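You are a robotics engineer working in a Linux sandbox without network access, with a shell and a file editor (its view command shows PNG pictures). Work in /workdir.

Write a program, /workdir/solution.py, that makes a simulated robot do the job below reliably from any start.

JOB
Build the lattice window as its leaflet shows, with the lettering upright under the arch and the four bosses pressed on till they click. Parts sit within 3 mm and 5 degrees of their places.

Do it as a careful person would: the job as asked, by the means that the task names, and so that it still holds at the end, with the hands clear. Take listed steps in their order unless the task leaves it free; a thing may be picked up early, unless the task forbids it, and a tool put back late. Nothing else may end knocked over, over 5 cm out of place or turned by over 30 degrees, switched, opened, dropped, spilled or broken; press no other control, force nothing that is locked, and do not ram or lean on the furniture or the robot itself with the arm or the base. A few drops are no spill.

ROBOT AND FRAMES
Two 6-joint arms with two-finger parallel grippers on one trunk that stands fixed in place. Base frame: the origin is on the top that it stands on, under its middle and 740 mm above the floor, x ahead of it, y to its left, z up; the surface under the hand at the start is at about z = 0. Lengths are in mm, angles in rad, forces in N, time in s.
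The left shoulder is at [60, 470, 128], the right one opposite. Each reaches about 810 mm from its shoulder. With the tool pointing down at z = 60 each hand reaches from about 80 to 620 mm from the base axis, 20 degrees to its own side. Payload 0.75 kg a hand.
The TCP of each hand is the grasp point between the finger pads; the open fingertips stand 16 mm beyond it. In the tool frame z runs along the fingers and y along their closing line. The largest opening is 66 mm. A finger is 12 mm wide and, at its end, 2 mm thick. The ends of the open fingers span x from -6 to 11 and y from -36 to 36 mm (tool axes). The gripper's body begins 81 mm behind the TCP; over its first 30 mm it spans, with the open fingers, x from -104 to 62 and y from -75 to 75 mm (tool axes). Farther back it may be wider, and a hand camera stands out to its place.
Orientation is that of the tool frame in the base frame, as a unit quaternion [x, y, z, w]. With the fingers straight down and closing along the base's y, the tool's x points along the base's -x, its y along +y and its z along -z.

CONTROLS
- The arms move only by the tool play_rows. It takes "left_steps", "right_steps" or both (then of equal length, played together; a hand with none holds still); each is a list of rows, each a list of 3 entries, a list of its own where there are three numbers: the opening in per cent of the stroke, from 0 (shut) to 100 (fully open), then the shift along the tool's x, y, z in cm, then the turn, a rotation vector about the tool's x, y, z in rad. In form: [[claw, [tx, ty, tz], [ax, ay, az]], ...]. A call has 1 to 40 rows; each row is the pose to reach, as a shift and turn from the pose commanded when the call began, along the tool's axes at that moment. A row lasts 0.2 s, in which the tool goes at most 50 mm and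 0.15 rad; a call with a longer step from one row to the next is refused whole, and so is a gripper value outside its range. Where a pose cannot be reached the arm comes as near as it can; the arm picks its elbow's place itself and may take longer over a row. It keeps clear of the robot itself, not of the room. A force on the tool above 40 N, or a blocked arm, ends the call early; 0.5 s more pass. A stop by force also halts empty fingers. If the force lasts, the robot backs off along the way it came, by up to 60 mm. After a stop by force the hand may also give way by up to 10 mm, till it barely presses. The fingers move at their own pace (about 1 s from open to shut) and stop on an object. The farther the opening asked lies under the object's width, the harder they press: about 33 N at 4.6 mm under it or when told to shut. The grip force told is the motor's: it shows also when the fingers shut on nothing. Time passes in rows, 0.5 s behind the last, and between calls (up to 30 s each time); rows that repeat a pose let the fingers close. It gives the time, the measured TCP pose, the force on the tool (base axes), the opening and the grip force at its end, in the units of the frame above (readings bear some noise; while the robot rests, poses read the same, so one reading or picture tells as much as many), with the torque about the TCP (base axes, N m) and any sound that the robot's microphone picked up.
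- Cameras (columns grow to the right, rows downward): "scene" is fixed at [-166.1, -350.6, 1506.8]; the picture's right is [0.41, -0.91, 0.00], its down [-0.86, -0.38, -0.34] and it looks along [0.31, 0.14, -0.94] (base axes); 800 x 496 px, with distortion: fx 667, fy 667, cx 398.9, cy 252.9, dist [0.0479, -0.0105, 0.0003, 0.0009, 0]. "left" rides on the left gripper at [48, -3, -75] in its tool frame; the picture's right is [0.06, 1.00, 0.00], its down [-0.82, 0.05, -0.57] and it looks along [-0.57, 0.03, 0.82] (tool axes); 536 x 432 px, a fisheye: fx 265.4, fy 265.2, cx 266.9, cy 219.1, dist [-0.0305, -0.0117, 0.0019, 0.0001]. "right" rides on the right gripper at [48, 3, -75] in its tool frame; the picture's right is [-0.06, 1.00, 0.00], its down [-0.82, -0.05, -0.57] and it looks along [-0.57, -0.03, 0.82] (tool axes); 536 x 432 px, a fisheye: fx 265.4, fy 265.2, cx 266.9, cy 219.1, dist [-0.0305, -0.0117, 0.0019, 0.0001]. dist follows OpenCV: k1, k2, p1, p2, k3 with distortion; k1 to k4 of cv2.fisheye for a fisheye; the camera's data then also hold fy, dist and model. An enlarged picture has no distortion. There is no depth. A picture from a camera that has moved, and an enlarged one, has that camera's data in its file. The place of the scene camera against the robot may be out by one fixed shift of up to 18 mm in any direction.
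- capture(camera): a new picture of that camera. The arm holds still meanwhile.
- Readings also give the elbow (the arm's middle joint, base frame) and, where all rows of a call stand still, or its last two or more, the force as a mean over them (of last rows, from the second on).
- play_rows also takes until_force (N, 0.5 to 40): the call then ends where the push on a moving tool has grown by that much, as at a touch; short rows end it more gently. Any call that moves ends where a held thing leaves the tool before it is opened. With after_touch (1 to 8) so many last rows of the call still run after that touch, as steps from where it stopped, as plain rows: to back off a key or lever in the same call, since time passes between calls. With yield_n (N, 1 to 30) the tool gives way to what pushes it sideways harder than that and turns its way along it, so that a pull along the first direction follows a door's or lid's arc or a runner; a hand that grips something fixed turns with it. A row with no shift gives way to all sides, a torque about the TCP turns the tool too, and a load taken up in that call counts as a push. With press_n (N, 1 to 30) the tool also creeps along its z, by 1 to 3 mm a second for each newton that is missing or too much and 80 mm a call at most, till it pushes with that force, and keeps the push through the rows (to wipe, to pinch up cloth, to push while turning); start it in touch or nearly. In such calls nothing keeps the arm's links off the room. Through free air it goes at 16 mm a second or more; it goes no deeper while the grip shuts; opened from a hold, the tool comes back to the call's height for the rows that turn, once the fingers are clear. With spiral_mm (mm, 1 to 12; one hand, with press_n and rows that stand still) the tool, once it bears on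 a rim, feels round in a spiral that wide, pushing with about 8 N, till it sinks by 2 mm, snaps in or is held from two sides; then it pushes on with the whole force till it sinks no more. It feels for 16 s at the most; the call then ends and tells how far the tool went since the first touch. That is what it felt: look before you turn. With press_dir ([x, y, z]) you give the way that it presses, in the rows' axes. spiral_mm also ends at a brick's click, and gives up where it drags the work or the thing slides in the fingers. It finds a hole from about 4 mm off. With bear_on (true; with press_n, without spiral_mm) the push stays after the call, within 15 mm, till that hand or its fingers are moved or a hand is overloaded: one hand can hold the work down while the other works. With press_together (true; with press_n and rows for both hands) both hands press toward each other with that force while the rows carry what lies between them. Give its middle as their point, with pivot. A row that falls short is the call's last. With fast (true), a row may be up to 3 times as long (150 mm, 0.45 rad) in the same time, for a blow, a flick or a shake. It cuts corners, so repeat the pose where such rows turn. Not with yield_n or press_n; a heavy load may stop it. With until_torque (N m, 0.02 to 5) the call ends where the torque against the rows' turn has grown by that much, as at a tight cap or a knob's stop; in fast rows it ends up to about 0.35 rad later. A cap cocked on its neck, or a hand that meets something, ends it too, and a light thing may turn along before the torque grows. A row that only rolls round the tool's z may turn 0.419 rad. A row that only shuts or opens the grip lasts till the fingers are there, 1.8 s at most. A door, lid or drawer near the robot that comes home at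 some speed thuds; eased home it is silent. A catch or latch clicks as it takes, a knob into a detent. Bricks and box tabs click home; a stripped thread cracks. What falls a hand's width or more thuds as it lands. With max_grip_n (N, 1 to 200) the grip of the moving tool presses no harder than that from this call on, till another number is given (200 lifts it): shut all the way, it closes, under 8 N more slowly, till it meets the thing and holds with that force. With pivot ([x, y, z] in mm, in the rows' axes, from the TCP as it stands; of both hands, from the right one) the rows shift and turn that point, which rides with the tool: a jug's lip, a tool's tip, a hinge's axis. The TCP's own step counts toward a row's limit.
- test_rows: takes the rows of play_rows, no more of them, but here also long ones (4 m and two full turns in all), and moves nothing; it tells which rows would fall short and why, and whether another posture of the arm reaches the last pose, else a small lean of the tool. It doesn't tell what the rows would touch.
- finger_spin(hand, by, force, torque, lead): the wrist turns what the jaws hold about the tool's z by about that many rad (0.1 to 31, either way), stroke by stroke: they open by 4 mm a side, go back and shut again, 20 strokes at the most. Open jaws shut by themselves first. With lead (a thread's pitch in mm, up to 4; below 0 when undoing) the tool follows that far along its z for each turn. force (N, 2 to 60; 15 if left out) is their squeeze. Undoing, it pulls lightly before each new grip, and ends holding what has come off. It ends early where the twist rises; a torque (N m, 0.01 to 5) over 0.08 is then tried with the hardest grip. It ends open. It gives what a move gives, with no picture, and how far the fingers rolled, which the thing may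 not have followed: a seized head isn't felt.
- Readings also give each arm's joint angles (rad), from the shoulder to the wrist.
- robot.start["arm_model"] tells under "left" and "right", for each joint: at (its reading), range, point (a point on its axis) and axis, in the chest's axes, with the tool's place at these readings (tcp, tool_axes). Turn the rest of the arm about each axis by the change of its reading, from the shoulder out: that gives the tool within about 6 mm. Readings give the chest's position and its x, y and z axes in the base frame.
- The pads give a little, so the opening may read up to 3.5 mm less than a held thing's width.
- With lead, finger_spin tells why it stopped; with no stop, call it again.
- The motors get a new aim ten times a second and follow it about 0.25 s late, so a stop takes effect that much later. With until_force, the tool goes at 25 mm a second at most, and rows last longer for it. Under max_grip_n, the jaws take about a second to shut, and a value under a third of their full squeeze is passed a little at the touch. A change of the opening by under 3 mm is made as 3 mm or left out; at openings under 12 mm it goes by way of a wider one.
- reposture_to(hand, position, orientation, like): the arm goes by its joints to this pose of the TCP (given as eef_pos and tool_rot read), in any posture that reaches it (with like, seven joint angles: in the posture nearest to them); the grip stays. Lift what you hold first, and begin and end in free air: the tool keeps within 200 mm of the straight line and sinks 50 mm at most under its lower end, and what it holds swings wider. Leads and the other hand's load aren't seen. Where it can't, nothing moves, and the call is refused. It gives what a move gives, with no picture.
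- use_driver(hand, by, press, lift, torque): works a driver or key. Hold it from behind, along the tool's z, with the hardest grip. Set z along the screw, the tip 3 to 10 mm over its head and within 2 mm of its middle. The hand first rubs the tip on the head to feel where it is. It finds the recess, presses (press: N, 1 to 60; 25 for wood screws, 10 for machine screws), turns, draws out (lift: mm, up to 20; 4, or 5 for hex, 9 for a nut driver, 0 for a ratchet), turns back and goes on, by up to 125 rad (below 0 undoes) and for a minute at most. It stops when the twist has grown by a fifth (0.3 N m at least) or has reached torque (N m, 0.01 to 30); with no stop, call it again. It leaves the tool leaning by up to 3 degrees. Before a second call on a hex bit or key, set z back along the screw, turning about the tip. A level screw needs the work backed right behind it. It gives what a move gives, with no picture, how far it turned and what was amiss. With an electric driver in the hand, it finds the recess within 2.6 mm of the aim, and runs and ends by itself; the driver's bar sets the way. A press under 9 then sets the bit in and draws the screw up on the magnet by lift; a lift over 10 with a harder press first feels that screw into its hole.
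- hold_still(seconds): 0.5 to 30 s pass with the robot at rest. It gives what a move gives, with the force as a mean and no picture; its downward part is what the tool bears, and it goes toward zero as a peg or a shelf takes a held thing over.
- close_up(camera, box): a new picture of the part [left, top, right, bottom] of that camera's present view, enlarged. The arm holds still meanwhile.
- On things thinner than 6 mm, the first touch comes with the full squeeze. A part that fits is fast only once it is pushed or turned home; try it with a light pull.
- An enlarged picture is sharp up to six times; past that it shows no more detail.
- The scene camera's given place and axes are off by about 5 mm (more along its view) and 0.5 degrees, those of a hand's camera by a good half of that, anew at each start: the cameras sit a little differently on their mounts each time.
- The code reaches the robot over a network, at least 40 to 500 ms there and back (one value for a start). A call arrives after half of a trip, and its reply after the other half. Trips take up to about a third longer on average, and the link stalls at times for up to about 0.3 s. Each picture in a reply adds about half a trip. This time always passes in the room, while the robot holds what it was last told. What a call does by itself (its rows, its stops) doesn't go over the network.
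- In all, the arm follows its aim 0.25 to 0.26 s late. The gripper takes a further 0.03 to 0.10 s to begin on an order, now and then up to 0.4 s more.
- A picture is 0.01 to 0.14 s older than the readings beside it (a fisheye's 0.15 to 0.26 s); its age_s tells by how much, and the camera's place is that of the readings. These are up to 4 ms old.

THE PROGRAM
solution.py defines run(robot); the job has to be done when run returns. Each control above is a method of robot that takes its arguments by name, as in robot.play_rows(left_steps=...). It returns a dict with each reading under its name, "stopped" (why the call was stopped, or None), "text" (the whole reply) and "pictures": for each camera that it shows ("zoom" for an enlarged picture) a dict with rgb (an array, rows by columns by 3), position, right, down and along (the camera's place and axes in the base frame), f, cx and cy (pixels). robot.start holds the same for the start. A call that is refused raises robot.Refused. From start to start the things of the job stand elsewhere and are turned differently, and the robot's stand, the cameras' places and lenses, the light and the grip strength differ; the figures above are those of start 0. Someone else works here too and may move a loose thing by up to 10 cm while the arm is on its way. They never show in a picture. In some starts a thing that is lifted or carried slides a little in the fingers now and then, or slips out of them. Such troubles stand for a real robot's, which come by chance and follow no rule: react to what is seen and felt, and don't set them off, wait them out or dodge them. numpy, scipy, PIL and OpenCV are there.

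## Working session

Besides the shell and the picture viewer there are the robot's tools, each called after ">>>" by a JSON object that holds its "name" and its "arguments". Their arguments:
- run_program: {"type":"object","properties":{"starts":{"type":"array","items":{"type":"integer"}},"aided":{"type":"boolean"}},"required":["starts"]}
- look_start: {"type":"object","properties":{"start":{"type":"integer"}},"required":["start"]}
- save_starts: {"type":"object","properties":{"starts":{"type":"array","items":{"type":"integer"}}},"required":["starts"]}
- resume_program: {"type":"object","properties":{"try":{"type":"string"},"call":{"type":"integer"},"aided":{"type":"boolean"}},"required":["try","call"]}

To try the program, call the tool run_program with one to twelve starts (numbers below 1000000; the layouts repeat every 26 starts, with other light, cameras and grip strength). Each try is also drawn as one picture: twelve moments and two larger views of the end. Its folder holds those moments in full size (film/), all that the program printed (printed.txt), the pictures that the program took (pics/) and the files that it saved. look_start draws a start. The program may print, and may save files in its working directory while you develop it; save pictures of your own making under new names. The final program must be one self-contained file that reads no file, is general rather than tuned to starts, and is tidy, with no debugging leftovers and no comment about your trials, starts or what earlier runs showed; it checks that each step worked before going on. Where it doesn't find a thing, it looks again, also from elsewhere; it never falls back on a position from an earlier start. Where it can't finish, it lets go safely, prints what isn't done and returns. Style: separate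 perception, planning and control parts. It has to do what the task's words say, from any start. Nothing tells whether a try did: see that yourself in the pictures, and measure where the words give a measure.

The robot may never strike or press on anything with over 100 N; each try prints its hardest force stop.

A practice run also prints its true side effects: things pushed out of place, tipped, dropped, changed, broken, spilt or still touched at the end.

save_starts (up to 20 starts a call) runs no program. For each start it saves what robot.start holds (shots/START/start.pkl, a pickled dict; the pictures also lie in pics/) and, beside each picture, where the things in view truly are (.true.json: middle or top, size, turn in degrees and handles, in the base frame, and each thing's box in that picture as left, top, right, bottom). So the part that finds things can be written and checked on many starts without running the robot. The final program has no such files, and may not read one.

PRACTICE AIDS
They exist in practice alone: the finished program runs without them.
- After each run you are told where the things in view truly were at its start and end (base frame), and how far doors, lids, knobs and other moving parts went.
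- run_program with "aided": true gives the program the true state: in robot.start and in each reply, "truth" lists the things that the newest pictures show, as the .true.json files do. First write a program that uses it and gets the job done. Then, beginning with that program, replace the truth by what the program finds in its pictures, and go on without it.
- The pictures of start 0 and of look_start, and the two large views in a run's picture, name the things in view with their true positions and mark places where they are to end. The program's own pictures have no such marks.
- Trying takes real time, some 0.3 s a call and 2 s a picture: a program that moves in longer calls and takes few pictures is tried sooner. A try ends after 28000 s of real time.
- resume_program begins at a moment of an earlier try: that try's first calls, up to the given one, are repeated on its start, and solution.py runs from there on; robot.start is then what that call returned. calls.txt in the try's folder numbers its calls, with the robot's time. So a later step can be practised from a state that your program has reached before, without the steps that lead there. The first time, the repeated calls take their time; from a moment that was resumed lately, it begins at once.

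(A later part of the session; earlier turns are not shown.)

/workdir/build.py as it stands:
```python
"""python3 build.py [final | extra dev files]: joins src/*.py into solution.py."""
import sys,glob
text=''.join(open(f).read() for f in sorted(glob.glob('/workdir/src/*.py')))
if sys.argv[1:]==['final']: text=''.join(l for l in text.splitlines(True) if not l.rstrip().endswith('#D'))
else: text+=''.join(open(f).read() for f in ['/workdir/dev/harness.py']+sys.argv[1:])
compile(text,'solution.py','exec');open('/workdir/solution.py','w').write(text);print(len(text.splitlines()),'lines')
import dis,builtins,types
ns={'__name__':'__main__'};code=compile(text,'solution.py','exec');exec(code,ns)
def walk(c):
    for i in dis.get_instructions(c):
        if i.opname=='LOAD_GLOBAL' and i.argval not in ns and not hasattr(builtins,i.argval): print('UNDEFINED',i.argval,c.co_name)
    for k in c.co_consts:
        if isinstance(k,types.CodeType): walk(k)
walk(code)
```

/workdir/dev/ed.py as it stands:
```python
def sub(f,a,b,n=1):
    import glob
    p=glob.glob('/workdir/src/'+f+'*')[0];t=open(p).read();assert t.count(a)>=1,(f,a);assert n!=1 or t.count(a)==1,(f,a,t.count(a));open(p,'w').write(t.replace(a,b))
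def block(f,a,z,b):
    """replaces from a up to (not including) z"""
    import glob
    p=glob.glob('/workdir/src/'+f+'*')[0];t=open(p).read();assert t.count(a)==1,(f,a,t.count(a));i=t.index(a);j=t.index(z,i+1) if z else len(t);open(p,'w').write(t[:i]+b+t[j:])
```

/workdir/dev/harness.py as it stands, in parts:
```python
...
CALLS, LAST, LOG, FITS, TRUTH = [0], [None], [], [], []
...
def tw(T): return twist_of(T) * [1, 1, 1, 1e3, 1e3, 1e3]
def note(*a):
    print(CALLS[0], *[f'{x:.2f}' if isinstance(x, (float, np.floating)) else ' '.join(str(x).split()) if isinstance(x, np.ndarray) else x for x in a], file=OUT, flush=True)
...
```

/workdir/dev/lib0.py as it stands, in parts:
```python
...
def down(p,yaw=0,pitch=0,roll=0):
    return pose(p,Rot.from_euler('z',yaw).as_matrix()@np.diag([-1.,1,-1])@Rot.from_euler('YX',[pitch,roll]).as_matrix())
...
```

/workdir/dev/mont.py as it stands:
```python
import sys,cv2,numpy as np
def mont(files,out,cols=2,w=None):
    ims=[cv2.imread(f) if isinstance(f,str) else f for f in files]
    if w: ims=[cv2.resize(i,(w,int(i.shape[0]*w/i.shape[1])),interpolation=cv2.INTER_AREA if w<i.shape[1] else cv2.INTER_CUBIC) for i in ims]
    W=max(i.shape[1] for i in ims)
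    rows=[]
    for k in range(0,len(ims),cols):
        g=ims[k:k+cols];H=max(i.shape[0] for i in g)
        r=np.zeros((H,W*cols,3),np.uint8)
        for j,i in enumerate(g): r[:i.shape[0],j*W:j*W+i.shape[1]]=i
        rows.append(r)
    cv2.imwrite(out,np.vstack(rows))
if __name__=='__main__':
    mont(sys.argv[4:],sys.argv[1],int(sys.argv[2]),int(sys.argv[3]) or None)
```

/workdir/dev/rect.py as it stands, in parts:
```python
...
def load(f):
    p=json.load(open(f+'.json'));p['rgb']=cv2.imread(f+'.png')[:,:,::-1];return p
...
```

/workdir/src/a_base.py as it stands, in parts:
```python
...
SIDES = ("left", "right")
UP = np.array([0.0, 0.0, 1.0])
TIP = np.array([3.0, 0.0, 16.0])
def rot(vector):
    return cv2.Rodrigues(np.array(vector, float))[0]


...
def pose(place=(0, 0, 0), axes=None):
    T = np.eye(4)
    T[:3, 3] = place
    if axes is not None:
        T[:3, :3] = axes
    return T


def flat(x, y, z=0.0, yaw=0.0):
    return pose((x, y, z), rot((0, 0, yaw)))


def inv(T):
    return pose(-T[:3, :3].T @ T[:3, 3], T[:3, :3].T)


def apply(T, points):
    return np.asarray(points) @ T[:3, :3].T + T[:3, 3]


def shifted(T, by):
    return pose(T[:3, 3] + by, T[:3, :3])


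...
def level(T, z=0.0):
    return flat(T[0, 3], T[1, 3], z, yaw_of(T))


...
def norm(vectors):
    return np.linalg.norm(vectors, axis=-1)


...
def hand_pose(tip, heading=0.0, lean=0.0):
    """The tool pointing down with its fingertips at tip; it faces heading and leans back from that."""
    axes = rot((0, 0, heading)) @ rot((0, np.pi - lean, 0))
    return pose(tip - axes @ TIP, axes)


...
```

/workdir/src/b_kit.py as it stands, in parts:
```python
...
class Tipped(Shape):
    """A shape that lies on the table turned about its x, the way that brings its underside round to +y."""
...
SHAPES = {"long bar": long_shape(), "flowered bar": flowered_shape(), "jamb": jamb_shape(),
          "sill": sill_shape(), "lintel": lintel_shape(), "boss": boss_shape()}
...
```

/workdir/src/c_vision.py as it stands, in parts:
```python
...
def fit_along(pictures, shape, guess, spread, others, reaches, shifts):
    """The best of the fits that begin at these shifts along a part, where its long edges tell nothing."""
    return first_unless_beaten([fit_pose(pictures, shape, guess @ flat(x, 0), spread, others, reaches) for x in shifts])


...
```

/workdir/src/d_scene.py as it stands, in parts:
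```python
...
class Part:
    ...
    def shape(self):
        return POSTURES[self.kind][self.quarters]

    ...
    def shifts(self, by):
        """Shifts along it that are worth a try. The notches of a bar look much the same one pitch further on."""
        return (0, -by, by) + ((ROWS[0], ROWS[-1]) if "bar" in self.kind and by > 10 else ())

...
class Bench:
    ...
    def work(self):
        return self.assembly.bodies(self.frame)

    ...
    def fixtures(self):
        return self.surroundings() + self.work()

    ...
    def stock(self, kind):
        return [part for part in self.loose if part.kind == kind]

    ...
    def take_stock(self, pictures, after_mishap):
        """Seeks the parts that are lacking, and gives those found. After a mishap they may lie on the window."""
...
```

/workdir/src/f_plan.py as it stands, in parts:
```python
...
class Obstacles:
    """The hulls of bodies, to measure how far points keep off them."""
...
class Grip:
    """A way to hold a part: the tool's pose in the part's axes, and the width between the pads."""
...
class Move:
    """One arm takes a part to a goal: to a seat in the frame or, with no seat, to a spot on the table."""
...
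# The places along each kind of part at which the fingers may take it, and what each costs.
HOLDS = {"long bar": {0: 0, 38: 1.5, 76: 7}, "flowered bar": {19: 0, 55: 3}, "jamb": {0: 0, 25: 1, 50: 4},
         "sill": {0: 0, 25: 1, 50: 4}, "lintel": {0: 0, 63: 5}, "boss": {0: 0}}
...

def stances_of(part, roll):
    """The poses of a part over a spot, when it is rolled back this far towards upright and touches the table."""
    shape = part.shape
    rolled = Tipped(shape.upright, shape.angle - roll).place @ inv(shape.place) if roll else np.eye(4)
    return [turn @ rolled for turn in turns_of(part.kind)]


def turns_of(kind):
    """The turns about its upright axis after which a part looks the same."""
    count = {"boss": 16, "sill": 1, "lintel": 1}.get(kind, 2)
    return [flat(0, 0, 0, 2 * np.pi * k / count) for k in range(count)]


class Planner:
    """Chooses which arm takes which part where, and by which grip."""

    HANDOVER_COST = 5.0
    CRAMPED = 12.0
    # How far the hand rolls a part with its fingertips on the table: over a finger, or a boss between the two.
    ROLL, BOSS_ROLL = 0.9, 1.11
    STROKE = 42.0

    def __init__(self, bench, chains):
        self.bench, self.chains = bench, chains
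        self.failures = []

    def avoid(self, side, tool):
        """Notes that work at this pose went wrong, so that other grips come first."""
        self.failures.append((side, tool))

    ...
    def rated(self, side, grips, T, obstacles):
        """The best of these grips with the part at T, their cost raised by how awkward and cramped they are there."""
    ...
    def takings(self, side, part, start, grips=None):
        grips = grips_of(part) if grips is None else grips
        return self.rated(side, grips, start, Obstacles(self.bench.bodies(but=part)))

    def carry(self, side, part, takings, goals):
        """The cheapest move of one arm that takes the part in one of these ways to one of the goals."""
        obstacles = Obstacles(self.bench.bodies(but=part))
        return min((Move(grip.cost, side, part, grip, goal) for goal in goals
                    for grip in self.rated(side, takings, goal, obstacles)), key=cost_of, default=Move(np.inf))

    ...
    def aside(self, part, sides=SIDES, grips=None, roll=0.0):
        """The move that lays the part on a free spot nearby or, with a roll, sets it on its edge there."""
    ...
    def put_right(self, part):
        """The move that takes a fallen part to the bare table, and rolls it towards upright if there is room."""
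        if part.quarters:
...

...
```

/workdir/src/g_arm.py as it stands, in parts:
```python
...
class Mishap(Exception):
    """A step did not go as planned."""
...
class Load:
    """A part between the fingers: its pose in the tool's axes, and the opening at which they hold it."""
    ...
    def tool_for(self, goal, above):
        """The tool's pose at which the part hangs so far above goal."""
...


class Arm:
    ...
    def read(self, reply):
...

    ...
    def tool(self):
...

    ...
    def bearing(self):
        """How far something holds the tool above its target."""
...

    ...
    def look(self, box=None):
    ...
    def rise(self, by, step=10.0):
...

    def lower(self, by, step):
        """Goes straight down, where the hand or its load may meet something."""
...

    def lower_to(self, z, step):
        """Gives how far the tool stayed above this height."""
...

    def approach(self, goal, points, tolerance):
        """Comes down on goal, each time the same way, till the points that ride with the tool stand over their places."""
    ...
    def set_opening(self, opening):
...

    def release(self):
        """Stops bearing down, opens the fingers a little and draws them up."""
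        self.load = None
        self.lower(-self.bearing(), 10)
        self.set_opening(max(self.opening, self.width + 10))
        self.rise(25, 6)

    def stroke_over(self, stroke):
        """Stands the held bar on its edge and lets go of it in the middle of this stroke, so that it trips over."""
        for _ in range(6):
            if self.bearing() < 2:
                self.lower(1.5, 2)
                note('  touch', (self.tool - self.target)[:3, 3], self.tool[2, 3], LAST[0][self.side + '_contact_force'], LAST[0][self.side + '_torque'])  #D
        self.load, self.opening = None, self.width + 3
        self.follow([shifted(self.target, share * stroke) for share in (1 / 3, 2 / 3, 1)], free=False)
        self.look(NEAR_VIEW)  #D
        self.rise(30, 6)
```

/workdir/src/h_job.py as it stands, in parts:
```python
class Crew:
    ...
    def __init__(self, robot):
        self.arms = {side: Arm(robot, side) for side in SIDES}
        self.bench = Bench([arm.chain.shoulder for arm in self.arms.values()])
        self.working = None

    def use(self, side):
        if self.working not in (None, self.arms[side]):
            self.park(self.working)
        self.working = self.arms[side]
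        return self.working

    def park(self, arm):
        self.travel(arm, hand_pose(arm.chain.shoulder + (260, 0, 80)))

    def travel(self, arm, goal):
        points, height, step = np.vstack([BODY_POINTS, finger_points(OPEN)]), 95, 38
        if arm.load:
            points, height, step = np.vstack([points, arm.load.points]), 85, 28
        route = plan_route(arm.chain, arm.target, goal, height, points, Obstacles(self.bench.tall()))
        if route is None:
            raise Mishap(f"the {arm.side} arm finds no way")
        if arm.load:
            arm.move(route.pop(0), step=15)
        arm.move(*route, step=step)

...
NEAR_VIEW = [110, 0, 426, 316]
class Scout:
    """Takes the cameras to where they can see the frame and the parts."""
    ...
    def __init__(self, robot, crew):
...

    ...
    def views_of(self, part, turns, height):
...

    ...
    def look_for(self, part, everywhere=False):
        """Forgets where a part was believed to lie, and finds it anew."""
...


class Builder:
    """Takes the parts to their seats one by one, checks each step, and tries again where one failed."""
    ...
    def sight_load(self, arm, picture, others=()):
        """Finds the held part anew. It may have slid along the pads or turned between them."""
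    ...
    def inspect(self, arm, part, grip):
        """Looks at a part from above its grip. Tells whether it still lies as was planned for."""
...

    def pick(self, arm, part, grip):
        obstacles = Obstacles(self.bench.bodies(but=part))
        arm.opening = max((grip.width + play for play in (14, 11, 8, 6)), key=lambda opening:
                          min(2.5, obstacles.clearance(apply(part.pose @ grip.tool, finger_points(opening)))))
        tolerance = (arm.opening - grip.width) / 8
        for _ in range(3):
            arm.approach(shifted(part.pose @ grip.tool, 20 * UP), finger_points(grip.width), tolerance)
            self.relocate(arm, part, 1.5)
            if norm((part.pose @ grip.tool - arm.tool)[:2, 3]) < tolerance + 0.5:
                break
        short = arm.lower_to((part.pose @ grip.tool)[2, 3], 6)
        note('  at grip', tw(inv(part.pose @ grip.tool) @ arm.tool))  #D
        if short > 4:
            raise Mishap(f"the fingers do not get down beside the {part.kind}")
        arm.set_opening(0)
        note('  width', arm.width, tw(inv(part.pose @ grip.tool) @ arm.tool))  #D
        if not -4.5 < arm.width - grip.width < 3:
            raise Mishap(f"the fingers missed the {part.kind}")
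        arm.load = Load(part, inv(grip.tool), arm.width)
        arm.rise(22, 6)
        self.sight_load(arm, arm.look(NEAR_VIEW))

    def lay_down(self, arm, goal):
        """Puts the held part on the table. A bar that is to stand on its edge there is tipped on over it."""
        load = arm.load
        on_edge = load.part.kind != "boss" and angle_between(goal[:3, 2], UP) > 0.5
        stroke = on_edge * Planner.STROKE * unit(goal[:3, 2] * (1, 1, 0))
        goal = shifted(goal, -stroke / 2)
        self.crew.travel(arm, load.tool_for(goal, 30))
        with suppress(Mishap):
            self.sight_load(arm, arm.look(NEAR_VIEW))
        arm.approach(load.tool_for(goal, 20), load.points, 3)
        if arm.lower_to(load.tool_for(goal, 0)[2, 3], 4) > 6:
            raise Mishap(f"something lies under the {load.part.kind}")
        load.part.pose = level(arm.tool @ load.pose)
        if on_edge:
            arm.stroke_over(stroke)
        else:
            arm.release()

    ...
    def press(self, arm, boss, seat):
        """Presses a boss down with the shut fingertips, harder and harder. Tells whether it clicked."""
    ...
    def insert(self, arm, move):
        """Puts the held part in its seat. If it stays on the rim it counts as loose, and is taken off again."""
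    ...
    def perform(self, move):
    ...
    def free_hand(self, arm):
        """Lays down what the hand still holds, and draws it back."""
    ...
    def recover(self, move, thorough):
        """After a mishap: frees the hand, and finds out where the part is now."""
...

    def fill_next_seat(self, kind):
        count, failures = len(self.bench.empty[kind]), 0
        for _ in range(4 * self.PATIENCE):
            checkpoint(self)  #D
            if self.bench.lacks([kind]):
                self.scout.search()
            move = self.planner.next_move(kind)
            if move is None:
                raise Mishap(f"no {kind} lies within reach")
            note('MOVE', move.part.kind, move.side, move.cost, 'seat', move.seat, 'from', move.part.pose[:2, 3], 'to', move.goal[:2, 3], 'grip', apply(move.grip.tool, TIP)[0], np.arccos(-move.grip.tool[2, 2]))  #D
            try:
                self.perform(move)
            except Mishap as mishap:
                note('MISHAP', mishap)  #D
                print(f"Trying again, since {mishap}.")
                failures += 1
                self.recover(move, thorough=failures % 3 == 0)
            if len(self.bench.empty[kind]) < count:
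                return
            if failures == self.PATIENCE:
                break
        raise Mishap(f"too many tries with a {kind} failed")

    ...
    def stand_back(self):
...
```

```bash
cd /workdir/dev; cat > p1.py <<'E'
exec(open('/workdir/dev/ed.py').read())
block('g_','    def stroke_over(self, stroke):',None,'''    def stroke_over(self, stroke):
        """Stands the held bar on its edge, lets go of it, and draws the lower finger away from under it."""
        for _ in range(6):
            if self.bearing() < 1.5:
                self.lower(1, 2)
                note('  touch', (self.tool - self.target)[:3, 3], self.tool[2, 3], LAST[0][self.side + '_contact_force'], LAST[0][self.side + '_torque'])  #D
        self.load = None
        self.look(NEAR_VIEW)  #D
        self.set_opening(self.width + 3)
        self.look(NEAR_VIEW)  #D
        self.move(shifted(self.target, stroke), step=3, free=False)
        self.look(NEAR_VIEW)  #D
        self.rise(30, 6)


''')
sub('f_','STROKE = 42.0','STROKE = 13.0')
E
python3 p1.py; cat > r2.py <<'E'


VAR = [None]
_grips = grips_of
def grips_of(part):
    if part.kind == 'boss' or not part.quarters: return _grips(part)
    a, pre = VAR[0]
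    out = []
    for g in _grips(part):
        tip = apply(g.tool, TIP)
        out.append(replace(g, tool=pose(tip + (a - 4.5) * UP, rot((pre, 0, 0))) @ pose(-tip) @ g.tool, width=g.width + 8 * pre))
    return out
def resumed(b):
    todo = [(4.5, .25), (7, 0), (5.5, .15)] * 3
    try:
        while todo:
            part = min(b.bench.stock('flowered bar'), key=lambda p: (-p.quarters, norm(p.pose[:2, 3] - HERE[0])))
            if part.quarters:
                VAR[0] = todo.pop(0); Planner.ROLL = .9 + VAR[0][1]
                move = b.planner.put_right(part)
            else:
                st = stances_of
                globals()['stances_of'] = lambda p, r: [t @ Tipped(p.shape, r).place for t in turns_of(p.kind)]
                move = b.planner.aside(part, roll=0.9)
                globals()['stances_of'] = st
            HERE[0] = move.goal[:2, 3]
            note('MOVE', part.quarters, VAR[0], move.cost, HERE[0])
            q = part.quarters
            try:
                b.perform(move)
                if not q: b.scout.look_for(part)
            except Mishap as m:
                note('MISHAP', m); b.recover(move, False)
    finally: b.stand_back()
HERE = [np.zeros(2)]
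def search(self, near=None, everywhere=True):
    self.bench.take_stock(self.views_of(near, (-1.3, 0, 1.3), 200), after_mishap=True)
Scout.search = search
E
cd ..; python3 build.py dev/r2.py
```

```text
2182 lines
```

>>> {"name": "resume_program", "arguments": {"try": "021_start5", "call": 250, "aided": true}}

```text
start 5: the program ran to its end; ended at 1060 s after 260 calls; force stops 1, the hardest at 42 N; side effects: none; picture: runs/023_start5/film.png
truly, at the start (base frame, mm): long lattice bar middle [138.0, 104.0, 8.0], turned 76.0 degrees; long lattice bar middle [231.0, 525.0, 8.0], turned 117.0 degrees; long lattice bar middle [311.0, 366.0, 8.0], turned 86.0 degrees; flowered lattice bar middle [300.0, -88.0, 8.0], turned -7.0 degrees; flowered lattice bar middle [302.0, -182.0, 8.0], turned 166.0 degrees; flowered lattice bar middle [74.0, -65.0, 8.0], turned -87.0 degrees; flowered lattice bar middle [415.0, -126.0, 8.0], turned 95.0 degrees; window jamb middle [290.0, -257.0, 8.0], turned 3.0 degrees; window jamb middle [219.0, -365.0, 8.0], turned -17.0 degrees; window sill middle [378.0, 410.0, 8.0], turned -90.0 degrees; arched lintel middle [439.0, 444.0, 8.0], turned -88.0 degrees; corner boss middle [475.0, 79.0, 8.0], turned -148.0 degrees; corner boss middle [374.0, -406.0, 8.0], turned -64.0 degrees; corner boss middle [458.0, -55.0, 8.0], turned 97.0 degrees; corner boss middle [602.0, -223.0, 8.0], turned -56.0 degrees; window frame middle [320.0, 100.0, 24.0], turned -90.0 degrees
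truly, at the end (base frame, mm): long lattice bar middle [319.0, 100.0, 14.0], turned 90.0 degrees; long lattice bar middle [358.0, 99.0, 14.0], turned 90.0 degrees; long lattice bar middle [281.0, 99.0, 14.0], turned 90.0 degrees; flowered lattice bar middle [300.0, -88.0, 8.0], turned -7.0 degrees; flowered lattice bar middle [302.0, -182.0, 8.0], turned 166.0 degrees; flowered lattice bar middle [173.0, 174.0, 6.0], turned -73.0 degrees; flowered lattice bar middle [415.0, -126.0, 8.0], turned 95.0 degrees; window jamb middle [290.0, -257.0, 8.0], turned 3.0 degrees; window jamb middle [219.0, -365.0, 8.0], turned -17.0 degrees; window sill middle [378.0, 410.0, 8.0], turned -90.0 degrees; arched lintel middle [439.0, 444.0, 8.0], turned -88.0 degrees; corner boss middle [475.0, 79.0, 8.0], turned -148.0 degrees; corner boss middle [374.0, -406.0, 8.0], turned -64.0 degrees; corner boss middle [458.0, -55.0, 8.0], turned 97.0 degrees; corner boss middle [602.0, -223.0, 8.0], turned -56.0 degrees; window frame middle [320.0, 100.0, 24.0], turned -90.0 degrees
```

```bash
cd /workdir; grep "MOVE\|FOUND\|MISHAP\|width\|Error" runs/023_start5/notes.txt | cut -c1-75 | sed 's/flowered bar//'
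```

```text
250 MOVE 1 (4.5, 0.25) 0.29 [159.7 186.9]
258   width 15.20 [ 0.2 -1.5 2.8 27.8 10.4 7.1]
270 MISHAP the left arm was stopped: stopped in row 2 (left hand): the forc
280   FOUND [('', 1, 0.71, [169.0, 190.0, 0.0], 106)]
280 MOVE 1 (7, 0) 0.17 [159. 186.7]
287   width 15.20 [-1.3 -1.5 0.5 0.6 -0.8 1.3]
309   FOUND [('', 1, 0.8, [165.0, 188.0, 0.0], 107)]
309 MOVE 1 (5.5, 0.15) 0.18 [159.4 186.8]
315   width 15.00 [-1. -1.6 0.7 6.9 1.3 8.6]
336   FOUND [('', 1, 0.7, [167.0, 190.0, 0.0], 108)]
336 MOVE 1 (4.5, 0.25) 0.19 [159.7 186.9]
342   width 16.20 [-0.8 -2.4 -0.1 4.1 2. 5.5]
363   FOUND [('', 1, 0.81, [166.0, 189.0, 0.0], 107)]
363 MOVE 1 (7, 0) 0.17 [159. 186.7]
369   width 15.20 [-0.1 -1.7 -0.5 9.3 4.3 4.3]
391   FOUND [('', 1, 0.71, [167.0, 190.0, 0.0], 107)]
391 MOVE 1 (5.5, 0.15) 0.18 [159.4 186.8]
398   width 15.20 [-0.9 -1.6 0. 2.1 4.7 7.2]
419   FOUND [('', 1, 0.81, [167.0, 189.0, 0.0], 107)]
419 MOVE 1 (4.5, 0.25) 0.19 [159.7 186.9]
426   width 15.20 [-0.2 -0.6 2. 7.8 6.8 6.6]
447   FOUND [('', 1, 0.79, [171.0, 188.0, 0.0], 108)]
447 MOVE 1 (7, 0) 0.17 [159. 186.7]
454   width 15.20 [-0.3 -1.4 1.1 1.1 3.1 10.9]
475   FOUND [('', 1, 0.8, [165.0, 188.0, 0.0], 107)]
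475 MOVE 1 (5.5, 0.15) 0.18 [159.4 186.8]
481   width 15.00 [-0.5 -0.9 1.1 1.5 6.9 6.2]
502   FOUND [('', 1, 0.8, [167.0, 189.0, 0.0], 108)]
```

```bash
cd /workdir/dev; ls ../runs/023_start5/own | awk -F. '$1>=281 && $1<=360' | tr '\n' ' '; python3 - <<'E'
import pickle,numpy as np,os
np.set_printoptions(precision=1,suppress=True)
L,_=pickle.load(open('/workdir/runs/023_start5/log.pkl','rb'))
for l in L:
    if 294<=l['call']<=303 or 349<=l['call']<=357: print(l['call'],l['t'],l['n'],l['width'],l['tool'][:3]@[3,0,16,1],round(np.degrees(np.arccos(-l['tool'][2,2])),1),l['force'])
import cv2,sys
sys.path.insert(0,'.')
from mont import mont
ims=[]
for c in list(range(288,304))+list(range(343,358)):
    f=f'/workdir/runs/023_start5/own/{c}.png'
    if os.path.exists(f):
        im=cv2.imread(f);h,w=im.shape[:2];im=im[int(h*.3):int(h*.95),int(w*.28):int(w*.72)].copy();cv2.putText(im,str(c),(5,30),0,1,(0,255,255),2);ims.append(im)
mont(ims,'b.jpg',5,300)
E
```

```text
282.png 285.png 289.png 292.png 298.png 300.png 302.png 305.png 307.png 309.png 311.png 313.png 317.png 320.png 325.png 327.png 329.png 332.png 334.png 336.png 338.png 340.png 344.png 347.png 352.png 354.png 356.png 359.png 294 595.6 8 15.2 [154.7 203.1  10.3] 51.2 [-0.3, -3.3, 4.8]
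295 596.7 2 15.2 [154.4 203.1   9.6] 51.2 [-1.8, -1.9, 10.3]
296 597.8 2 15.2 [154.4 203.1   9.6] 51.2 [-2.6, -0.9, 10.0]
297 598.8 2 15.2 [154.4 203.1   9.6] 51.2 [-0.6, -0.9, 10.9]
299 600.1 2 17.2 [154.8 203.    9. ] 51.4 [-0.7, -4.2, 9.3]
301 602.5 8 17.6 [143.4 197.9   9.1] 51.3 [6.1, 11.2, 3.8]
303 605.0 8 18.0 [140.8 195.7  38.6] 50.7 [0.8, -0.5, -8.5]
349 712.4 8 15.2 [166.2 168.4  10.2] 55.1 [-0.7, -0.6, 11.9]
350 713.5 2 15.2 [166.2 168.2  10.2] 55.1 [-0.8, 5.7, 14.4]
351 714.5 2 15.2 [166.2 168.1  10.2] 55.1 [0.1, 9.3, 19.3]
353 715.8 2 18.0 [166.2 168.   10.3] 55.0 [1.3, 9.1, 19.3]
355 718.3 8 18.0 [160.4 163.1  11.1] 55.6 [9.0, 13.7, 13.3]
357 720.8 8 18.0 [152.3 161.3  35. ] 54.9 [-0.2, 2.7, -8.3]
```

View /workdir/dev/b.jpg

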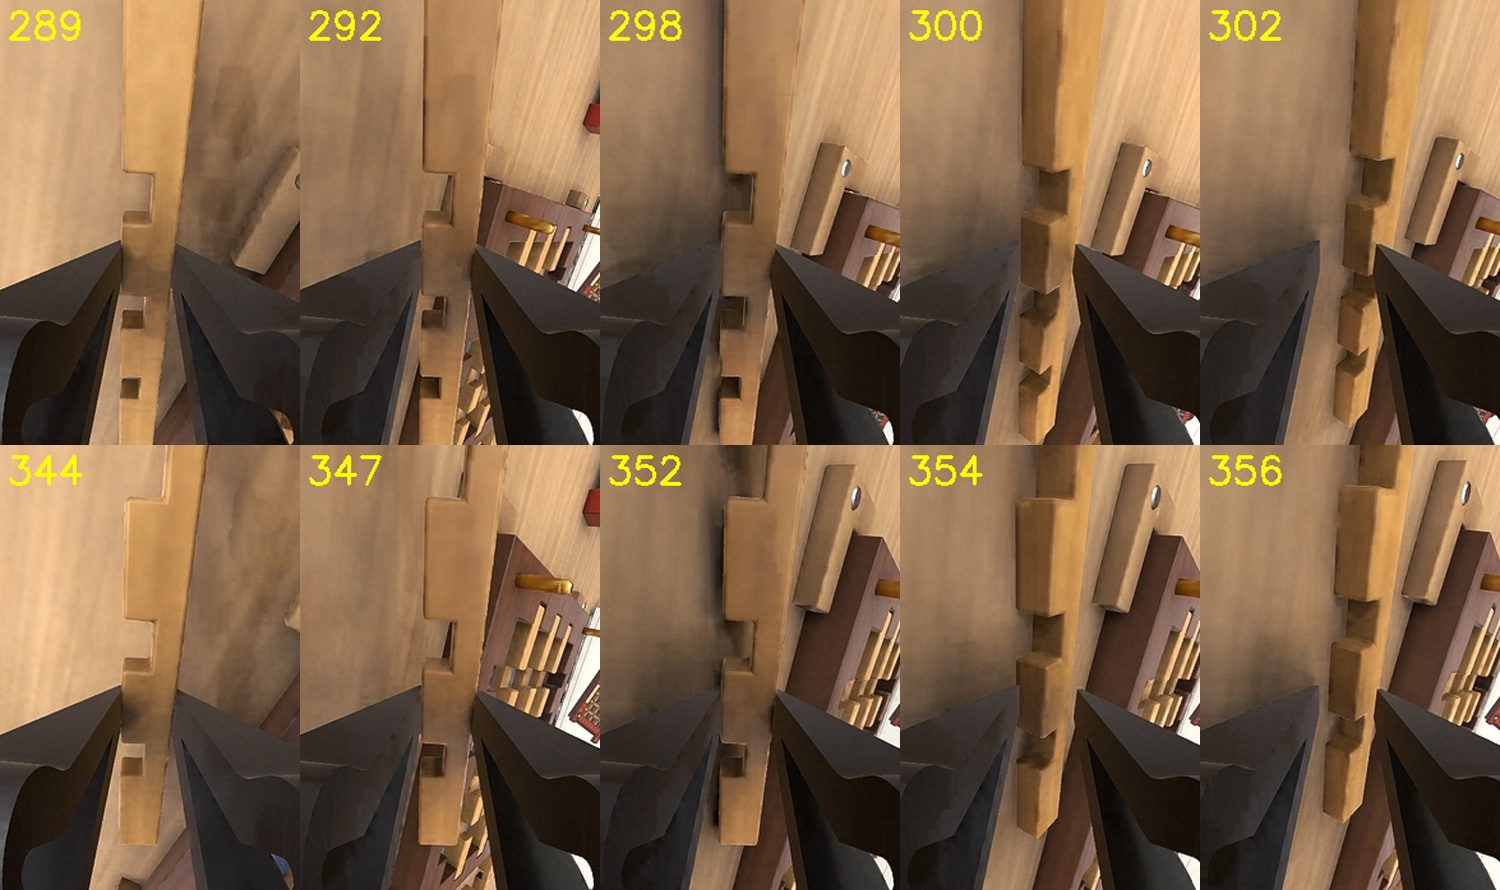

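```bash
cd /workdir/dev
cat > p1.py <<'E'
exec(open('/workdir/dev/ed.py').read())
block('g_','''
    def stroke_over(self, stroke):''',None,'''

''')
sub('g_','''    def release(self):
        """Stops bearing down, opens the fingers a little and draws them up."""
''','''    def grasp(self, part, grip):
        self.set_opening(0)
        note('  width', self.width, tw(inv(part.pose @ grip.tool) @ self.tool))  #D
        if not -4.5 < self.width - grip.width < 3:
            raise Mishap(f"the fingers missed the {part.kind}")
        self.load = Load(part, inv(grip.tool), self.width)

    def release(self):
        """Stops bearing down, opens the fingers a little and draws them up."""
''')
block('h_','''        arm.set_opening(0)
        note('  width\'''','        arm.rise(22, 6)','''        arm.grasp(part, grip)
''')
block('h_','    def lay_down(self, arm, goal):','    def lower_into','''    def lay_down(self, arm, goal):
        load = arm.load
        self.crew.travel(arm, load.tool_for(goal, 30))
        with suppress(Mishap):
            self.sight_load(arm, arm.look(NEAR_VIEW))
        arm.approach(load.tool_for(goal, 20), load.points, 3)
        if arm.lower_to(load.tool_for(goal, 0)[2, 3], 4) > 6:
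            raise Mishap(f"something lies under the {load.part.kind}")
        load.part.pose = level(arm.tool @ load.pose)
        arm.release()

    def pass_on(self, giver, move):
        """Holds a tipped part out to the other hand, which takes it a quarter turn further round and lays it down."""
        taker, part, grip = self.crew.arms[move.then.side], move.part, move.then.grip
        self.crew.travel(giver, giver.load.tool_for(move.goal, 0))
        self.sight_load(giver, giver.look(NEAR_VIEW), self.bench.work())
        turned = replace(part, pose=giver.tool @ giver.load.pose).turned_back()
        taker.opening = grip.width + 20
        self.crew.travel(taker, turned.pose @ grip.tool @ pose(-70 * UP))
        taker.move(turned.pose @ grip.tool @ pose(-30 * UP), step=12)
        fit = fit_along([taker.look()], turned.shape, turned.pose, [3, 3, 3, 0.01, 0.02, 0.02], self.bench.work(),
                        (30, 15, 5, 4), turned.shifts(6))
        note('  offered', fit.score, fit.count, tw(inv(turned.pose) @ fit.pose))  #D
        if fit.score < 0.3:
            raise Mishap(f"the {taker.side} camera does not make out the {part.kind}")
        turned.pose = fit.pose
        for back in (12, 0):
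            taker.move(turned.pose @ grip.tool @ pose(-back * UP), step=5)
        taker.look()  #D
        taker.grasp(turned, grip)
        self.bench.loose[self.bench.loose.index(part)], giver.load = turned, None
        giver.set_opening(giver.width + 20)
        giver.move(giver.target @ pose(-70 * UP), step=10)
        self.sight_load(taker, self.crew.use(taker.side).look(NEAR_VIEW), self.bench.work())
        self.free_hand(taker)

''')
sub('d_','''    def footprint(self):''','''    def turned_back(self):
        """The same part in the same place, but taken as tipped by one quarter turn less."""
        other = replace(self, quarters=self.quarters - 1)
        return replace(other, pose=self.pose @ self.shape.place @ inv(other.shape.place))

    def footprint(self):''')
sub('b_','''    SPACING = 2.0

''','''    SPACING = 2.0
    place = np.eye(4)

''')
sub('f_','''    seat: int = None
''','''    seat: int = None
    then: "Move" = None
''')
sub('f_','''to a seat in the frame or, with no seat, to a spot on the table."""''','''to a seat, to where the other arm then takes it, or to a spot on the table."""''')
block('f_','    # How far the hand rolls a part','\n    def __init__(self, bench','''    # How far the hand rolls a boss between its fingers, with their tips on the table.
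    BOSS_ROLL = 1.11
''')
sub('f_','room -= self.STROKE / 2 * bool(part.quarters)','room -= 18 * bool(part.quarters and part.kind == "boss")')
block('f_','    def put_right(self, part):','    def press(self','''    def turn_over(self, part):
        """The move that holds a tipped part out between the arms, for the other hand to take it from the side."""
        middle, best = np.mean(self.bench.shoulders, 0), Move(np.inf)
        for (giver, taker, yaw), ahead in itertools.product(((*SIDES, 0), (*SIDES[::-1], np.pi)), (190, 150, 230)):
            meeting = flat(middle[0] + ahead, middle[1], 90, yaw) @ pose(axes=rot((-np.pi / 4, 0, 0)))
            first = self.carry(giver, part, self.takings(giver, part, part.pose), [meeting])
            if first.cost < best.cost:
                turned = replace(part, pose=meeting).turned_back()
                grips = [grip for grip in grips_of(turned) if abs(apply(grip.tool - first.grip.tool, TIP)[0]) > 30]
                for grip in self.rated(taker, grips, turned.pose, Obstacles(self.bench.fixtures()))[:1]:
                    move = replace(first, cost=first.cost + grip.cost, then=Move(grip.cost, taker, turned, grip))
                    best = min(best, move, key=cost_of)
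        return best

    def put_right(self, part):
        """The move that takes a fallen part to the bare table, and turns it towards upright if there is room."""
        if part.quarters:
            move = self.aside(part, roll=self.BOSS_ROLL) if part.kind == "boss" else self.turn_over(part)
            if move.cost < self.CRAMPED:
                return move
        return self.aside(part)

''')
E
python3 p1.py; grep -n "def perform" -A48 ../src/h_job.py | head -5
```

```text
327:    def perform(self, move):
328-        arm = self.crew.use(move.side)
329-        if not self.inspect(arm, move.part, move.grip):
330-            return
331-        fallen = move.part.quarters or move.part.perched
```

```bash
cd /workdir/dev; cat > p1.py <<'E'
exec(open('/workdir/dev/ed.py').read())
block('h_','    def pass_on(self, giver, move):','    def lower_into','''    def take_offered(self, arm, part, grip):
        """Takes hold of a tipped part that the other hand holds out, a quarter turn further round."""
        turned, arm.opening = part.turned_back(), grip.width + 20
        self.crew.travel(arm, turned.pose @ grip.tool @ pose(-70 * UP))
        arm.move(turned.pose @ grip.tool @ pose(-30 * UP), step=12)
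        fit = fit_along([arm.look()], turned.shape, turned.pose, [3, 3, 3, 0.01, 0.02, 0.02], self.bench.work(),
                        (30, 15, 5, 4), turned.shifts(6))
        note('  offered', fit.score, fit.count, tw(inv(turned.pose) @ fit.pose))  #D
        if fit.score < 0.3:
            raise Mishap(f"the {arm.side} camera does not make out the {part.kind}")
        for back in (12, 0):
            arm.move(fit.pose @ grip.tool @ pose(-back * UP), step=5)
        arm.look()  #D
        note('  at grip', tw(inv(fit.pose @ grip.tool) @ arm.tool))  #D
        arm.grasp(part, grip)
        part.quarters, part.pose = turned.quarters, fit.pose

    def pass_on(self, giver, move):
        """Hands a tipped part to the other arm, which lays it down."""
        taker = self.crew.arms[move.then.side]
        self.crew.travel(giver, giver.load.tool_for(move.goal, 0))
        self.sight_load(giver, giver.look(NEAR_VIEW), self.bench.work())
        move.part.pose = giver.tool @ giver.load.pose
        try:
            self.take_offered(taker, move.part, move.then.grip)
        finally:
            (giver if taker.load else taker).back_off()
        self.sight_load(self.crew.use(taker.side), taker.look(NEAR_VIEW), self.bench.work())
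        self.free_hand(taker)

''')
sub('g_','''    def release(self):''','''    def back_off(self):
        """Lets go in the air and draws the fingers back along their length."""
        self.load = None
        self.set_opening(max(self.opening, self.width + 15))
        self.move(self.target @ pose(-70 * UP), step=10)

    def release(self):''')
block('h_','''        self.working = None
''','    def travel','''
    def use(self, side):
        self.park(self.arms[SIDES[side == SIDES[0]]])
        return self.arms[side]

    def park(self, arm):
        waiting = hand_pose(arm.chain.shoulder + (260, 0, 80))
        if norm((arm.tool - waiting)[:3, 3]) > 40:
            self.travel(arm, waiting)

''')
block('h_','    def perform(self, move):','    def fill_next_seat','''    def perform(self, move):
        arm = self.crew.use(move.side)
        if not self.inspect(arm, move.part, move.grip):
            return
        fallen = move.part.quarters or move.part.perched
        self.pick(arm, move.part, move.grip)
        if move.seat is not None:
            self.insert(arm, move)
            return
        if move.then:
            self.pass_on(arm, move)
        else:
            self.lay_down(arm, move.goal)
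        if fallen:
            self.scout.look_for(move.part)

    def free_hand(self, arm):
        """Lays down what the hand still holds, and draws it back."""
        for _ in range(4):
            if arm.load:
                part = arm.load.part
                move = self.planner.aside(part, [arm.side], [Grip(inv(arm.load.pose), arm.width, 0)])
                goal = part.pose if move.goal is None else move.goal
                self.planner.avoid(arm.side, arm.load.tool_for(goal, 0))
                with suppress(Mishap):
                    self.lay_down(self.crew.use(arm.side), goal)
        for _ in range(3):
            with suppress(Mishap):
                if arm.load or arm.tool[2, 3] < 110:
                    arm.release()
                break

    def recover(self, move, thorough):
        """After a mishap: frees the hands, and finds out where the part is now."""
        held = self.crew.arms[move.side].load
        self.planner.avoid(move.side, (move.goal if held else move.part.pose) @ move.grip.tool)
        self.crew.arms[move.side].look()  #D
        for arm in self.crew.arms.values():
            self.free_hand(arm)
        if move.part in self.bench.loose:
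            with suppress(Mishap):
                self.scout.look_for(move.part, thorough)

''')
E
python3 p1.py; cat > r2.py <<'E'


def tip_over(b, part):
    st = stances_of
    globals()['stances_of'] = lambda p, r: [t @ Tipped(SHAPES[p.kind], p.quarters * np.pi / 2 + r).place @ inv(p.shape.place) for t in turns_of(p.kind)]
    move = b.planner.aside(part, roll=0.9)
    globals()['stances_of'] = st
    return move
def resumed(b):
    try:
        for k in range(3):
            part = min(b.bench.stock('flowered bar'), key=lambda p: (-p.quarters, norm(p.pose[:2, 3] - (300, -182))))
            move = b.planner.put_right(part) if part.quarters else tip_over(b, part)
            note('MOVE', part.quarters, move.side, move.cost, move.goal[:3, 3])
            q = part.quarters
            try:
                b.perform(move)
                if not q: b.scout.look_for(part)
            except Mishap as m:
                note('MISHAP', m); b.recover(move, False)
    finally: b.stand_back()
E
cd ..; python3 build.py dev/r2.py
```

```text
2207 lines
```

>>> {"name": "resume_program", "arguments": {"try": "021_start5", "call": 250, "aided": true}}

```text
start 5: the program ran to its end; ended at 837 s after 156 calls; force stops 0; side effects: none; picture: runs/024_start5/film.png
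truly, at the start (base frame, mm): long lattice bar middle [138.0, 104.0, 8.0], turned 76.0 degrees; long lattice bar middle [231.0, 525.0, 8.0], turned 117.0 degrees; long lattice bar middle [311.0, 366.0, 8.0], turned 86.0 degrees; flowered lattice bar middle [300.0, -88.0, 8.0], turned -7.0 degrees; flowered lattice bar middle [302.0, -182.0, 8.0], turned 166.0 degrees; flowered lattice bar middle [74.0, -65.0, 8.0], turned -87.0 degrees; flowered lattice bar middle [415.0, -126.0, 8.0], turned 95.0 degrees; window jamb middle [290.0, -257.0, 8.0], turned 3.0 degrees; window jamb middle [219.0, -365.0, 8.0], turned -17.0 degrees; window sill middle [378.0, 410.0, 8.0], turned -90.0 degrees; arched lintel middle [439.0, 444.0, 8.0], turned -88.0 degrees; corner boss middle [475.0, 79.0, 8.0], turned -148.0 degrees; corner boss middle [374.0, -406.0, 8.0], turned -64.0 degrees; corner boss middle [458.0, -55.0, 8.0], turned 97.0 degrees; corner boss middle [602.0, -223.0, 8.0], turned -56.0 degrees; window frame middle [320.0, 100.0, 24.0], turned -90.0 degrees
truly, at the end (base frame, mm): long lattice bar middle [319.0, 100.0, 14.0], turned 90.0 degrees; long lattice bar middle [358.0, 99.0, 14.0], turned 90.0 degrees; long lattice bar middle [281.0, 99.0, 14.0], turned 90.0 degrees; flowered lattice bar middle [300.0, -88.0, 8.0], turned -7.0 degrees; flowered lattice bar middle [138.0, 1.0, 8.0], turned 90.0 degrees; flowered lattice bar middle [175.0, -39.0, 8.0], turned -90.0 degrees; flowered lattice bar middle [415.0, -126.0, 8.0], turned 95.0 degrees; window jamb middle [290.0, -257.0, 8.0], turned 3.0 degrees; window jamb middle [219.0, -365.0, 8.0], turned -17.0 degrees; window sill middle [378.0, 410.0, 8.0], turned -90.0 degrees; arched lintel middle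 [439.0, 444.0, 8.0], turned -88.0 degrees; corner boss middle [475.0, 79.0, 8.0], turned -148.0 degrees; corner boss middle [374.0, -406.0, 8.0], turned -64.0 degrees; corner boss middle [458.0, -55.0, 8.0], turned 97.0 degrees; corner boss middle [602.0, -223.0, 8.0], turned -56.0 degrees; window frame middle [320.0, 100.0, 24.0], turned -90.0 degrees
```

```bash
cd /workdir; grep -v "appr\|blob\|TRUE" runs/024_start5/notes.txt | cut -c1-200 | sed 's/flowered bar//'
```

```text
250 MOVE 1 left 0.91 [280.9 13.1 90. ]
253   part 0.86 178.50 [ 0.4 0.7 -0.9 16.6 -6.8 -0.4]
256   part 0.82 164.95 [ -0.2 -0.2 1.3 -23.3 2.1 -0.9]
257   at grip [ -0.5 1.5 2.5 -21.5 -0. -0.1]
258   width 15.20 [ -0.2 1.2 2.9 -21.5 -0.1 -0. ]
260   held 0.69 0.69 162.15 [-0.4 0.4 2.6 -8.3 9.5 0.9]
264   held 0.65 0.65 161.15 [ -0.2 -0.1 0.2 -12. -6.8 -0.4]
267   offered 0.72 214.10 [ 0.2 1.6 1.3 -0.3 15.5 -7.8]
270   at grip [-1. 0.9 0.1 -4.7 -2.9 -0.7]
271   width 11.20 [ -1. -13.2 12.2 -1575.3 20.1 0.9]
275   held 0.77 0.77 178.50 [ 0.1 0.1 0.5 0.3 -13. -6.3]
279   held 0.66 0.66 186.00 [ 0. 0. 0.1 0.4 -7.3 1.2]
302   FOUND [('', 0, 0.71, [169.0, -23.0, 0.0], 90)]
311   FOUND [('', 0, 0.71, [170.0, -23.0, 0.0], 90)]
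311 MOVE 0 right 0.12 [ 187.3 -200.2 4.6]
314   part 0.82 226.00 [ 0.4 0.2 0.7 -0. -1.6 5. ]
317   part 0.81 226.00 [ 0. 0. 0.4 -0.1 -1.5 -0.1]
318   at grip [ 0.6 1.1 2.4 0. 0.4 -3.5]
319   width 11.20 [ 0.6 1.1 2.6 2. 0.1 -3.5]
321   held 0.64 0.64 187.00 [-1.2 -0.2 2.5 -2.5 8. -6.8]
324   held 0.70 0.70 185.00 [-0. -0.2 0.1 -2.3 2.5 1.5]
335   FOUND [('', 1, 0.7, [182.0, -199.0, 0.0], -129)]
341   FOUND [('', 1, 0.63, [182.0, -198.0, 0.0], -129)]
341 MOVE 1 right 0.90 [280.9 13.1 90. ]
343   part 0.76 178.50 [-0.5 0. -1.6 -0.2 1.6 1.6]
347   part 0.71 175.15 [ 0.2 0.1 -0.5 0.2 1.5 -0.7]
349   at grip [ 0. 0.9 0.6 -0.7 -0.7 -0.2]
350   width 15.20 [ 0.2 1.2 0.8 -0.7 -0.7 -2.8]
352   held 0.57 0.57 150.15 [-0. -0.3 0.3 -9.5 14.2 3.9]
355   held 0.70 0.70 145.35 [ 0.1 -0. 0.5 -6. -9.5 -1. ]
358   offered 0.72 226.00 [-0.7 -0. -1.2 -0.1 8.8 -4.2]
361   at grip [ 1.1 -0.9 -0.1 0.1 -7.4 -1.6]
362   width 11.20 [ 1.2 9.7 13.2 1575.2 -12.6 -9.6]
366   held 0.80 0.81 194.00 [-1.2 -0.7 1.7 2.6 -5.6 10.4]
370   held 0.67 0.67 194.00 [ 0. 0.1 0.1 -0.3 -0.7 -2.5]
395   FOUND [('', 0, 0.68, [132.0, 15.0, 0.0], 90)]
404   FOUND [('', 0, 0.75, [133.0, 15.0, 0.0], 90)]
```

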